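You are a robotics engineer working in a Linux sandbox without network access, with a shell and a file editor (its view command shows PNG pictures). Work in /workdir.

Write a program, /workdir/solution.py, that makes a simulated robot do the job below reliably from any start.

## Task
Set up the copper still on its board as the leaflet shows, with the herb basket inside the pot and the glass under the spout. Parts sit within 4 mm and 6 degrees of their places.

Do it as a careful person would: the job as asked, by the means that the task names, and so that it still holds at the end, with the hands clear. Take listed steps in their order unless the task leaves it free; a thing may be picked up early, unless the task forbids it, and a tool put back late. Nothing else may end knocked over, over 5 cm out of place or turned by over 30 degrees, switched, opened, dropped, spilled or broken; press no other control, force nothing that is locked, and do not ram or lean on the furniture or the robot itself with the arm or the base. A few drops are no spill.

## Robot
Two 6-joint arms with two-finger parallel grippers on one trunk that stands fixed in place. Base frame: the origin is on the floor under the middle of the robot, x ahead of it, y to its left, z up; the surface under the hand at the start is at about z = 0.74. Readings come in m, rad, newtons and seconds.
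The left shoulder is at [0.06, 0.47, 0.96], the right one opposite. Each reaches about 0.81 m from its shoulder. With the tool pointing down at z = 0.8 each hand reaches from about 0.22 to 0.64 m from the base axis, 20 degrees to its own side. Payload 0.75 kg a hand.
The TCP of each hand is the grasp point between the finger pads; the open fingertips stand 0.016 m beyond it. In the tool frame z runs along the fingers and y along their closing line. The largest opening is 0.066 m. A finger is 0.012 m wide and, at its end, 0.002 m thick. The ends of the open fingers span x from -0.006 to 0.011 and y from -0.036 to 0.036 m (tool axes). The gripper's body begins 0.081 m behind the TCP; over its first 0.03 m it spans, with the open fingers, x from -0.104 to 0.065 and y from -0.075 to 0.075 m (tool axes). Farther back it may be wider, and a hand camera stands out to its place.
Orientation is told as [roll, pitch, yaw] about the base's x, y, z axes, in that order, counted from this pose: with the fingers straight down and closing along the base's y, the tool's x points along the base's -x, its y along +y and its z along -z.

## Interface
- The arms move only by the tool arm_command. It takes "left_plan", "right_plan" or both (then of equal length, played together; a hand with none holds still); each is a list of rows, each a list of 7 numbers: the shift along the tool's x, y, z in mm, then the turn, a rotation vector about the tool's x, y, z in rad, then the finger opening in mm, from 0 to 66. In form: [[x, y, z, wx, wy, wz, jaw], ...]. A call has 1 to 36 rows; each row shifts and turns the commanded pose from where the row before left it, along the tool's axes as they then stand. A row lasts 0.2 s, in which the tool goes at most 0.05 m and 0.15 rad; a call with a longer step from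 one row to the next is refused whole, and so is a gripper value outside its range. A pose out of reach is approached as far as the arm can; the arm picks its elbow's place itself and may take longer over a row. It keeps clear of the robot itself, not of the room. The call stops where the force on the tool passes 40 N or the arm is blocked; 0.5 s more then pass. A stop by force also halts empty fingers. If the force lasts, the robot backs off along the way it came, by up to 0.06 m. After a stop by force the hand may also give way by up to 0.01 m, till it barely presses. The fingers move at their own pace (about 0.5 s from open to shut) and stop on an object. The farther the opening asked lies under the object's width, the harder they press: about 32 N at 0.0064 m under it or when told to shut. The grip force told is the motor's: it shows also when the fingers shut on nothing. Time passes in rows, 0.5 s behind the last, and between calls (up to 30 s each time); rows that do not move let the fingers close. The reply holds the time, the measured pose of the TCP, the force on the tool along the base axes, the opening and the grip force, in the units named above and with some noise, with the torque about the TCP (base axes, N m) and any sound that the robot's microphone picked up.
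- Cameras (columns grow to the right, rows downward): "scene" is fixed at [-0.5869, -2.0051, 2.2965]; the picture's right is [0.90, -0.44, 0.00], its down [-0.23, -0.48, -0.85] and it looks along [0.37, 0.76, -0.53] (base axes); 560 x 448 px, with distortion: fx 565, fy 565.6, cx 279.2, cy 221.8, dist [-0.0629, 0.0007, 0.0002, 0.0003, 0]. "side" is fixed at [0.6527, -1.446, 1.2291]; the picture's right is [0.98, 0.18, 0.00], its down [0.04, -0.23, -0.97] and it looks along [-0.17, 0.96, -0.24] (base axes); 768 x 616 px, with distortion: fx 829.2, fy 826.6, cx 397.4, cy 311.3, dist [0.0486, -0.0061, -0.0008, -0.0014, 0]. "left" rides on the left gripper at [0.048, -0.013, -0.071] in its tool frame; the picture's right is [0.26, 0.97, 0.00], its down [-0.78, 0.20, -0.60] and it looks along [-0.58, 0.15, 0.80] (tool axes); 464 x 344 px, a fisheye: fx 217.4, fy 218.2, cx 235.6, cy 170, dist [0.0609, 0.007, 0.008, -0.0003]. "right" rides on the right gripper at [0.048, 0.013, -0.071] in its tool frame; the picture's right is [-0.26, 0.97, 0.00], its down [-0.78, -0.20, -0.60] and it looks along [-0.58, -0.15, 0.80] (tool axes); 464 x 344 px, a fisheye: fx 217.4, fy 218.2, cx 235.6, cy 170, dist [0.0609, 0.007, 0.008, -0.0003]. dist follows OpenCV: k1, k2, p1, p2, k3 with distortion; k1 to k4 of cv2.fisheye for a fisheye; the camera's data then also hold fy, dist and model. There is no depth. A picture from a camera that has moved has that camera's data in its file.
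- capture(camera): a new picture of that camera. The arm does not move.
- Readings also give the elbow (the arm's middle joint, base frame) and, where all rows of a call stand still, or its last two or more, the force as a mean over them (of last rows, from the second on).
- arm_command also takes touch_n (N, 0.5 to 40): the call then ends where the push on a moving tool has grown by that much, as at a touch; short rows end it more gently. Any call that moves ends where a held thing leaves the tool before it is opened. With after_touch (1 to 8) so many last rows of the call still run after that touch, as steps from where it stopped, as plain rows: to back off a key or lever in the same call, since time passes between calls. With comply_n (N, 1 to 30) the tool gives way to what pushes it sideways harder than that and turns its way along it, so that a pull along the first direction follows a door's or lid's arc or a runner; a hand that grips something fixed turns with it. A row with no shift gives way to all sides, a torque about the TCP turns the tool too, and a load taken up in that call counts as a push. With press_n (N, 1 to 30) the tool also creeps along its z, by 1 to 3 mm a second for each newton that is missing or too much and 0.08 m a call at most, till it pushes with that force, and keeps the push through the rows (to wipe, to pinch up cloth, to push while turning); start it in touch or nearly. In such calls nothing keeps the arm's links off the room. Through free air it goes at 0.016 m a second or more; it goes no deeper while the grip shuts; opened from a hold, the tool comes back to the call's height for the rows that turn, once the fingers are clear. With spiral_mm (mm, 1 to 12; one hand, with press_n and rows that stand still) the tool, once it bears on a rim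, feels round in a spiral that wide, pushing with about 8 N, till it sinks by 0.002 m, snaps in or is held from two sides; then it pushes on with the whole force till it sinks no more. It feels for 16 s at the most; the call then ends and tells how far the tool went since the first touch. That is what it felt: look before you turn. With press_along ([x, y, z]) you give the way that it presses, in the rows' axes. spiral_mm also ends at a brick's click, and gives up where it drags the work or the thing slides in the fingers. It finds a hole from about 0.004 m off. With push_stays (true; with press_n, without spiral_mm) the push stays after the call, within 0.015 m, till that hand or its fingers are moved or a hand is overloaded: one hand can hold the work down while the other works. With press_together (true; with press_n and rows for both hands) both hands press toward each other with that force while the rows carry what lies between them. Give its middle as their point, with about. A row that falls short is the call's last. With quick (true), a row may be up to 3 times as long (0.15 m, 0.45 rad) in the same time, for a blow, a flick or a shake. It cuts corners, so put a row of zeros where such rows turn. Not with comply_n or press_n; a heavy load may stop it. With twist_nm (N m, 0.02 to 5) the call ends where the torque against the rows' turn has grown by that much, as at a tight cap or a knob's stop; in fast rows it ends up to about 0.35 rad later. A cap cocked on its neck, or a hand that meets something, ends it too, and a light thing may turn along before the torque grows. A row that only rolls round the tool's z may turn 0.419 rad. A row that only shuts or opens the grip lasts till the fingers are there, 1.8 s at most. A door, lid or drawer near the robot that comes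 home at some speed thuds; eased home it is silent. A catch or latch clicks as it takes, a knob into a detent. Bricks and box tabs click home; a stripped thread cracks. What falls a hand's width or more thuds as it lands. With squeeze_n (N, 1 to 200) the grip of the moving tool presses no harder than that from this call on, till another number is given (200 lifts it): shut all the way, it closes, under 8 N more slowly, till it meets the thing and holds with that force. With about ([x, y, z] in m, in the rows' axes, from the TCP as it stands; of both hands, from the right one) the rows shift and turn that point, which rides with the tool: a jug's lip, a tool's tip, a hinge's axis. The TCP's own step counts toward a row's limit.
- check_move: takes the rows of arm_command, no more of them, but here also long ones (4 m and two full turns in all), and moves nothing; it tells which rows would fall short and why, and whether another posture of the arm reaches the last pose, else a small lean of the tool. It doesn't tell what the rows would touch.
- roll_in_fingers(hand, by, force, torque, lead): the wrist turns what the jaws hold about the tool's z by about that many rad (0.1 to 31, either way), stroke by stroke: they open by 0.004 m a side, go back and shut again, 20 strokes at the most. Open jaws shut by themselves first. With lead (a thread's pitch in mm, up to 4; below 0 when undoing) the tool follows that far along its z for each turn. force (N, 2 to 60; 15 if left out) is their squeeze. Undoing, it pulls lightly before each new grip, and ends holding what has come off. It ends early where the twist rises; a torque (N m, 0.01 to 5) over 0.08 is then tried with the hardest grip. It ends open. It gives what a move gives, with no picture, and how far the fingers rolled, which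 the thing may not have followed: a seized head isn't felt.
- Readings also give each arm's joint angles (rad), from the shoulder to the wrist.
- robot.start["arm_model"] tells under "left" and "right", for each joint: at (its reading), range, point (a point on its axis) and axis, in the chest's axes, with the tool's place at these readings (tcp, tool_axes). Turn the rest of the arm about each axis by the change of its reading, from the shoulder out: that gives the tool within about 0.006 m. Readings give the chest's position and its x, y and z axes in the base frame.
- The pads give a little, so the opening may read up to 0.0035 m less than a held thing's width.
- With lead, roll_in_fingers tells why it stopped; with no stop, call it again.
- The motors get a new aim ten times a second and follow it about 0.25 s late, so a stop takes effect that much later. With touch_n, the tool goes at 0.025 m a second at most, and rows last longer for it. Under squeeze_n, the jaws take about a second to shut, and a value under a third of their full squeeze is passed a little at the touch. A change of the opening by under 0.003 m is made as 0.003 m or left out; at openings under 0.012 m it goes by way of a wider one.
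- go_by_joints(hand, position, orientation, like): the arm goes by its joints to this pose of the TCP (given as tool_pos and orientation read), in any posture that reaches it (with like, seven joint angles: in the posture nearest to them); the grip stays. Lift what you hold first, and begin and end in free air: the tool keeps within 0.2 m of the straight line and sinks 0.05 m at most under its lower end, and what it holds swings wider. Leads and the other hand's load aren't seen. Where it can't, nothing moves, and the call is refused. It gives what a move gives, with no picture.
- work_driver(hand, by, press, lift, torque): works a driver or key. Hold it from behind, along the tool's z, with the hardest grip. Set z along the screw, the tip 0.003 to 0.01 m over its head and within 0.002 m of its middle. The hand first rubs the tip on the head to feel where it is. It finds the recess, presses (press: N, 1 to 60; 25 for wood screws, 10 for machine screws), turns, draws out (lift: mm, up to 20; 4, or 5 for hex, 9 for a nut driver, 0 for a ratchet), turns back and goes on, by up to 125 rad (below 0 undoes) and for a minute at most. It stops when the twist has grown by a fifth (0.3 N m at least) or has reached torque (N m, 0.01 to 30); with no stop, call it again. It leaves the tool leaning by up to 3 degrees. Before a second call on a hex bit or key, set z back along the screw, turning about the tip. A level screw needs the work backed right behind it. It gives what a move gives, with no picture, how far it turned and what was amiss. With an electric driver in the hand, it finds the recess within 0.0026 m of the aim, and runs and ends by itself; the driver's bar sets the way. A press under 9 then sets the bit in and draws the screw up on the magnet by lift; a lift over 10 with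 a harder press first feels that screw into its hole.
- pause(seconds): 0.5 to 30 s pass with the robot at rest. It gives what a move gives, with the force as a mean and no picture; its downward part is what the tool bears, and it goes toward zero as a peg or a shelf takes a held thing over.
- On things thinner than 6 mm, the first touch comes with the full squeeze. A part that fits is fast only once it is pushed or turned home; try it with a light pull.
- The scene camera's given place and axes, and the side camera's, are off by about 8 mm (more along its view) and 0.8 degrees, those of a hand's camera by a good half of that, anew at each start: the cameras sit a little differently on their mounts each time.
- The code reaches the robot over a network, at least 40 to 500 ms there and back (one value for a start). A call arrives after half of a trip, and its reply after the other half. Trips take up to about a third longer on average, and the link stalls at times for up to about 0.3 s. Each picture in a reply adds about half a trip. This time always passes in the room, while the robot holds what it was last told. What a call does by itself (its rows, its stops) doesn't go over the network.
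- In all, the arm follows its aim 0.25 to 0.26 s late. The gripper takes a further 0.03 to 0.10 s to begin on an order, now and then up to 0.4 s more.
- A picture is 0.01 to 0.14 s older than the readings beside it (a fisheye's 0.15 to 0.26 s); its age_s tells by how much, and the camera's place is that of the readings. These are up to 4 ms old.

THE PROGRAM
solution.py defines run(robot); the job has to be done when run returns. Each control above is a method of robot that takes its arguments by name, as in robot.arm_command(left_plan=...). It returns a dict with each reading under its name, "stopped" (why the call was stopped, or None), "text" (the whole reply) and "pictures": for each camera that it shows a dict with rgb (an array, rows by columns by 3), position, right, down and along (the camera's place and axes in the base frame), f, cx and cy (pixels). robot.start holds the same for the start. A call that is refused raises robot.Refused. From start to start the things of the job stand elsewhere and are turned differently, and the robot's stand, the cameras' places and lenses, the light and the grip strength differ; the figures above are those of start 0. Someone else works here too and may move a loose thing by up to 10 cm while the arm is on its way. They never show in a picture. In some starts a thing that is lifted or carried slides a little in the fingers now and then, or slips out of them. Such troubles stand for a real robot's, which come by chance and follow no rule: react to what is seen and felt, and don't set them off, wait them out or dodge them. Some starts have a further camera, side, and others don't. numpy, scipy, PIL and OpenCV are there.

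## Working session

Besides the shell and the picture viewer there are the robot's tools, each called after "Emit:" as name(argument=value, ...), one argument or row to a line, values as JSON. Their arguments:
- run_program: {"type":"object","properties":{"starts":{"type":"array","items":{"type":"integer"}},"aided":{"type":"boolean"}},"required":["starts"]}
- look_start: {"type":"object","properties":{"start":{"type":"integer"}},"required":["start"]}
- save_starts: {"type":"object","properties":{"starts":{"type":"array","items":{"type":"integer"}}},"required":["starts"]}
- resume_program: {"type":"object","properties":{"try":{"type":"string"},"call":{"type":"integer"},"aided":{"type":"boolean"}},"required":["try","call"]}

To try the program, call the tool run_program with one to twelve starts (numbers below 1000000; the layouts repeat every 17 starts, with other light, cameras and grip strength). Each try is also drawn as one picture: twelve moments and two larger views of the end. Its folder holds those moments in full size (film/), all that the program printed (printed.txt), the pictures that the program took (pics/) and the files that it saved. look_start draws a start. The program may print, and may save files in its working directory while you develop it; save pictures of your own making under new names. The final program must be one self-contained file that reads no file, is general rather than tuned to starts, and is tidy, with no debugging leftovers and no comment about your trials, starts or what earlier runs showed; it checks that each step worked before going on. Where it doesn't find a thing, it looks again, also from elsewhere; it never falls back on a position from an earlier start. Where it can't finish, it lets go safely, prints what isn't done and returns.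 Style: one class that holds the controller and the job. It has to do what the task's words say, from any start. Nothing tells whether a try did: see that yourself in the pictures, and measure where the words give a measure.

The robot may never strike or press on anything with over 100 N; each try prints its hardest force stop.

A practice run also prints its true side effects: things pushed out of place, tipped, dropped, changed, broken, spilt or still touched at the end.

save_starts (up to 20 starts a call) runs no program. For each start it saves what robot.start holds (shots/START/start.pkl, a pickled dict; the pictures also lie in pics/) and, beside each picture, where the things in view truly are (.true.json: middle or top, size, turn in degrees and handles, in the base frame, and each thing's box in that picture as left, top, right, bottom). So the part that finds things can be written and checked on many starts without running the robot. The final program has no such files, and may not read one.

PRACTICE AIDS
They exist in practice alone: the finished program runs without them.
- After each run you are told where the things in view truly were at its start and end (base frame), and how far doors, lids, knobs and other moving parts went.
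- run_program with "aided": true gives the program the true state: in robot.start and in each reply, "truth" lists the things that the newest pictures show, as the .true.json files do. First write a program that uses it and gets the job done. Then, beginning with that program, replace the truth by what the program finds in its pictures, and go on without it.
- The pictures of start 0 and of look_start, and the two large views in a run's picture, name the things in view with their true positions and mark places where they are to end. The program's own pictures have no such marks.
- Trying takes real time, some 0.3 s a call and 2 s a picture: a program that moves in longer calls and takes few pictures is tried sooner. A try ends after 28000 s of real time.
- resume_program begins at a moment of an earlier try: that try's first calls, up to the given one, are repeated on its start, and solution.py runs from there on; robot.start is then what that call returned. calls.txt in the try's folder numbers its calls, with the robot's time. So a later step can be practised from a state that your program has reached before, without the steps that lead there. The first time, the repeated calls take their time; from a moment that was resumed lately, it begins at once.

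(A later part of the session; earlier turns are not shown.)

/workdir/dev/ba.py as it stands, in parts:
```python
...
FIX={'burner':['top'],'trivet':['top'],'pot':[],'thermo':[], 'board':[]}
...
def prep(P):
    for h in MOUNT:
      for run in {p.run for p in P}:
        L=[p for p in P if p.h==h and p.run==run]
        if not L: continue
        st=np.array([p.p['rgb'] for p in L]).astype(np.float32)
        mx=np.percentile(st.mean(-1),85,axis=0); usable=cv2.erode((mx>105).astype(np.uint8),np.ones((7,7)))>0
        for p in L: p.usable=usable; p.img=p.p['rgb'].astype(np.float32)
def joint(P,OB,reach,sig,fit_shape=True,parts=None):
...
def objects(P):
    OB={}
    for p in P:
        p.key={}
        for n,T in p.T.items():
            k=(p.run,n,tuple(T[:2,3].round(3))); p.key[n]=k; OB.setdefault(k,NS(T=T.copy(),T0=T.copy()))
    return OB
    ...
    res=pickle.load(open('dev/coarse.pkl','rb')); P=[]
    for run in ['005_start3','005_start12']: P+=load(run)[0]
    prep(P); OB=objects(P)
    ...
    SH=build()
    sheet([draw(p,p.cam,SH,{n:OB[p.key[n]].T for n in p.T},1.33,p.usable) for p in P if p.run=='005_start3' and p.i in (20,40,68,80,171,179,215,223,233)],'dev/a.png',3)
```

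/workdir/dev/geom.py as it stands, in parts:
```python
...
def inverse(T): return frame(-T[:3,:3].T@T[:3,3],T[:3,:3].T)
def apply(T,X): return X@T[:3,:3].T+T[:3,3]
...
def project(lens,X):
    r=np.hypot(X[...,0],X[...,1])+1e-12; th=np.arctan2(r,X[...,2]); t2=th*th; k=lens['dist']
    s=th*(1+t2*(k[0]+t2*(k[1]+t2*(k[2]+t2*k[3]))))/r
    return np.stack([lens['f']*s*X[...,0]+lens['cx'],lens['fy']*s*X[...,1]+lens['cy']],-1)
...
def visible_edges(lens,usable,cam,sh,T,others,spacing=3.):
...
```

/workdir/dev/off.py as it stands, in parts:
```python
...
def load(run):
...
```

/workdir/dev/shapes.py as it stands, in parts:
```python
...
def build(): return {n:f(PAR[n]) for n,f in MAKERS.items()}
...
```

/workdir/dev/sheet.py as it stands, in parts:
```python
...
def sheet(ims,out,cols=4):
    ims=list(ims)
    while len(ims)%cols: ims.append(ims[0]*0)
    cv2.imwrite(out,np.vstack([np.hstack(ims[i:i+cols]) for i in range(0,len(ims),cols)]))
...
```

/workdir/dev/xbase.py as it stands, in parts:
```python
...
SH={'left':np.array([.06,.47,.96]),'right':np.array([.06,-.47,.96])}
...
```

```bash
cd /workdir; cat > dev/ba2.py <<'E'
from ba import *
import ba
INIT=dict(board=dict(t=16,ax=-79,ay=18.4,bx=82,by=18.2,gx=82,gy=-55,deck=98,ri=25.5,ro=27.7,rh=21,sr=46,si=5.3,so=7.8,sh=23,gi=19.5,go=21.6,gh=21,ci=41.5,co=43.5,ch=116,gap=11,p6z=88),
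 burner=dict(r=24,z5=35,rw=3),trivet=dict(ri=42,ro=50,z0=56,leg=3),pot=dict(rn=26,ri=24,top=104,br=1.),
 basket=dict(zf=41,zu=39,rk=7,r0=20,r1=21,rf=27,ri=19.5,top=64,k1=62,rk1=6),head=dict(top=102),glass=dict(top=55,r1=21.5,ri=20),
 cooler=dict(zs=12,zs1=11,zs2=9,zs3=7,y2=-67,y3=-74,r=40,zr=70,R=38.7,rr=1.6,ii=6.5,io=8.7,top=97,ix=0,iy=0,sr=3),
 pipe=dict(rc=14.8,L=161,top=136,z0=72,rw=6,rt=5,ci=12,z1=86,rc2=14,z2=90,r3=8.5,z3=101,r4=7,z4=114,wi=3.8,re=5),
 thermo=dict(r=17,z0=34,top=42,rs=2),holder=dict(r=20,z0=5,r1=8.7,top=27),rest=dict(t=12,r=10.2,x0=-80.4,si=6.5,so=10,sh=24,x1=80))
ba.FIX.update(board=['ch'],pot=['top','br'],basket=['top','rf'],head=['top'],glass=['top'],cooler=['top','ix','iy','rr'],pipe=['top'],thermo=['top','r'],holder=['top'])
if __name__=='__main__':
    for n,d in INIT.items(): PAR[n].update(d)
    cams,_=pickle.load(open('dev/ba.pkl','rb')); res=pickle.load(open('dev/coarse.pkl','rb')); P=[]
    for run in ['005_start3','005_start12']: P+=load(run)[0]
    P=[p for p in P if not(p.run=='005_start3' and p.i in(8,16,44,68))]
    prep(P); OB=objects(P)
    for p in P: p.cam=cams[p.run,p.i]; p.prior=res[p.run,p.i]
    for reach,sig in [(4,2),(3,1.3),(3,1)]: joint(P,OB,reach,sig,False)
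    for reach,sig in [(3,1.)]*4+[(3,.7)]*6: joint(P,OB,reach,sig)
    json.dump(PAR,open(PF,'w'),indent=0)
    pickle.dump(({(p.run,p.i):p.cam for p in P},OB),open('dev/ba2.pkl','wb'))
    for n in PAR: print(n,' '.join(f'{k}={v:.1f}' for k,v in PAR[n].items()))
E
cat > dev/zo.py <<'E'
from ba import *
cams,OB=pickle.load(open('dev/ba2.pkl','rb')); P=[]
for run in ['005_start3','005_start12']: P+=[p for p in load(run)[0] if (run,p.i) in cams]
prep(P); objects(P); SH=build(); ims=[]
for spec in sys.argv[1:]:
    n,c,r,k=spec.split(':'); c=np.array(eval(c))*MM; r=float(r)*MM; cand=[]
    for p in P:
        if n not in p.T: continue
        T=OB[p.key[n]].T; X=apply(inverse(cams[p.run,p.i])@T,c); u=project(p.p,X); d=np.linalg.norm(X)
        if X[2]>0 and 40<u[0]<424 and 25<u[1]<320 and p.usable[int(u[1])-8:int(u[1])+8,int(u[0])-12:int(u[0])+12].all(): cand.append((d,p,u,T))
    cand.sort(key=lambda a:a[0])
    for j in eval(k+','):
        d,p,u,T=cand[j]; s=160/(r/d*217); cam=cams[p.run,p.i]
        A=np.array([[-s,0,160+s*u[0]],[0,-s,160+s*u[1]]]); im=cv2.warpAffine(p.p['rgb'][...,::-1],A,(320,320),flags=cv2.INTER_CUBIC); im=((im/255.)**.75*255).astype(np.uint8); raw=im.copy()
        X,M,_=visible_edges(p.p,p.usable,cam,SH[n],T,[],spacing=2.)
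        for v in project(p.p,apply(inverse(cam)@T,X)): cv2.circle(im,tuple(np.round((A@np.r_[v,1])*16).astype(int)),20,(255,255,0),-1,shift=4)
        ims+=[cv2.putText(raw,f'{n} {p.i} {d*1000:.0f}',(5,15),0,.5,(0,0,255),1),im]
sheet(ims,'dev/a.png',6)
E
time python dev/ba2.py && python dev/zo.py pipe:0,0,100:45:0,2 pipe:160,0,20:35:0 thermo:0,0,25:30:0,3 cooler:0,-50,15:35:0,3 cooler:0,0,80:45:0 board:-79,18,20:60:0 basket:0,0,35:42:0 pot:0,0,45:75:3 burner:0,0,20:32:1
```

```text
4 2 board:0.86/0.73 pot:0.86/0.76 head:0.85/0.68 holder:0.86/0.94 burner:0.84/0.69 trivet:0.84/0.87 basket:0.84/0.88 glass:0.85/0.79 cooler:0.80/0.93 pipe:0.82/0.97 thermo:0.81/1.37 rest:0.80/1.37
3 1.3 board:0.84/0.48 pot:0.84/0.54 head:0.83/0.47 holder:0.85/0.55 burner:0.82/0.45 trivet:0.83/0.48 basket:0.81/0.65 glass:0.84/0.52 cooler:0.77/0.65 pipe:0.78/0.78 thermo:0.77/0.99 rest:0.75/0.96
3 1 board:0.82/0.42 pot:0.82/0.51 head:0.82/0.43 holder:0.84/0.41 burner:0.81/0.40 trivet:0.82/0.42 basket:0.78/0.60 glass:0.81/0.47 cooler:0.73/0.59 pipe:0.73/0.72 thermo:0.72/0.79 rest:0.74/0.72
3 1.0 board:0.82/0.42 pot:0.82/0.50 head:0.82/0.43 holder:0.84/0.39 burner:0.81/0.39 trivet:0.82/0.41 basket:0.78/0.59 glass:0.82/0.47 cooler:0.73/0.58 pipe:0.73/0.72 thermo:0.74/0.74 rest:0.76/0.66
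3 1.0 board:0.83/0.36 pot:0.82/0.43 head:0.82/0.40 holder:0.85/0.35 burner:0.82/0.33 trivet:0.83/0.35 basket:0.79/0.47 glass:0.83/0.39 cooler:0.74/0.54 pipe:0.76/0.65 thermo:0.75/0.70 rest:0.78/0.53
3 1.0 board:0.83/0.35 pot:0.82/0.43 head:0.82/0.40 holder:0.85/0.34 burner:0.82/0.33 trivet:0.83/0.35 basket:0.79/0.45 glass:0.83/0.36 cooler:0.74/0.53 pipe:0.78/0.59 thermo:0.76/0.66 rest:0.79/0.49
3 1.0 board:0.83/0.35 pot:0.82/0.43 head:0.82/0.40 holder:0.85/0.33 burner:0.82/0.33 trivet:0.83/0.35 basket:0.79/0.46 glass:0.83/0.36 cooler:0.74/0.53 pipe:0.79/0.56 thermo:0.76/0.64 rest:0.80/0.47
3 0.7 board:0.80/0.34 pot:0.78/0.42 head:0.80/0.38 holder:0.82/0.31 burner:0.80/0.30 trivet:0.81/0.31 basket:0.73/0.44 glass:0.81/0.35 cooler:0.69/0.48 pipe:0.73/0.52 thermo:0.70/0.54 rest:0.77/0.41
3 0.7 board:0.80/0.33 pot:0.78/0.42 head:0.80/0.37 holder:0.83/0.30 burner:0.80/0.30 trivet:0.81/0.31 basket:0.73/0.43 glass:0.81/0.34 cooler:0.69/0.47 pipe:0.73/0.51 thermo:0.71/0.54 rest:0.77/0.40
3 0.7 board:0.80/0.33 pot:0.78/0.42 head:0.80/0.37 holder:0.83/0.30 burner:0.80/0.30 trivet:0.81/0.31 basket:0.73/0.43 glass:0.81/0.34 cooler:0.69/0.46 pipe:0.73/0.51 thermo:0.71/0.54 rest:0.78/0.39
3 0.7 board:0.80/0.33 pot:0.78/0.41 head:0.79/0.36 holder:0.83/0.30 burner:0.80/0.29 trivet:0.81/0.30 basket:0.74/0.43 glass:0.81/0.34 cooler:0.69/0.46 pipe:0.73/0.51 thermo:0.71/0.53 rest:0.78/0.38
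3 0.7 board:0.80/0.33 pot:0.78/0.41 head:0.79/0.36 holder:0.83/0.30 burner:0.80/0.29 trivet:0.81/0.30 basket:0.73/0.43 glass:0.81/0.34 cooler:0.69/0.46 pipe:0.73/0.51 thermo:0.71/0.53 rest:0.78/0.38
3 0.7 board:0.80/0.33 pot:0.78/0.41 head:0.79/0.36 holder:0.83/0.30 burner:0.80/0.29 trivet:0.81/0.30 basket:0.73/0.43 glass:0.81/0.34 cooler:0.69/0.46 pipe:0.73/0.51 thermo:0.71/0.53 rest:0.78/0.38
board t=16.2 ax=-78.6 ay=18.4 bx=82.5 by=17.9 gx=82.4 gy=-55.5 deck=99.6 ri=26.4 ro=26.1 rh=21.3 sr=46.2 si=4.7 so=6.9 sh=23.1 gi=20.5 go=20.4 gh=21.6 p0=33.3 p0z=24.6 p1=17.3 p1z=35.6 p2=16.8 p2z=39.5 p3=21.3 p3z=57.6 p4=13.7 p4z=82.6 p5=23.0 p5z=82.7 p6=44.4 p6z=90.2 ci=41.8 co=42.9 ch=116.0 gap=10.6
burner r0=22.9 r=23.8 z0=1.5 z1=20.6 r2=20.2 z3=29.2 rn=6.9 z4=29.7 z5=35.6 rw=3.0 top=42.0
trivet ri=41.9 ro=49.9 z0=55.0 top=66.0 R=46.1 leg=3.1
pot rn=25.6 top=104.0 ri=24.7 r0=42.4 r1=52.5 r2=58.9 r3=60.6 r4=57.1 r5=47.8 r6=35.6 zn=80.0 bR=60.2 bz=38.8 br=1.0
basket zf=40.8 rk=6.9 r0=21.4 r1=20.2 zu=40.7 rf=27.0 ri=20.5 k0=50.1 k1=62.3 rk1=7.0 top=64.0
head rs=30.1 rn=10.5 top=102.0 si=28.0 zs=15.2 r1=38.9 r2=40.0 r3=37.3 r4=25.5 r5=16.3 zn=78.6 ri=7.6
glass r0=17.8 r1=21.5 top=55.0 ri=21.6
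cooler zs=11.7 r=39.6 zr=72.0 R=38.6 rr=1.6 ii=7.4 io=8.9 top=97.0 ix=0.0 iy=0.0 zs1=11.0 y2=-66.9 zs2=9.3 y3=-72.3 zs3=4.0 sr=3.3
pipe rc=14.8 L=160.6 top=136.0 z0=74.4 rw=5.9 rt=5.2 ci=11.8 z1=90.5 rc2=14.8 z2=91.6 r3=8.5 z3=103.2 r4=6.4 z4=116.1 wi=4.2 a0=111.7 a1=117.8 a2=118.8 a3=105.9 x4=117.3 x5=149.7 x6=160.9 re=6.5
thermo r=17.0 z0=32.9 top=42.0 rs=1.6
holder r=20.0 z0=4.5 r1=8.8 top=27.0
rest t=10.0 r=10.4 x0=-80.3 si=5.3 so=12.7 sh=24.2 x1=80.5
real	0m51.832s
user	1m3.104s
sys	0m0.503s
```

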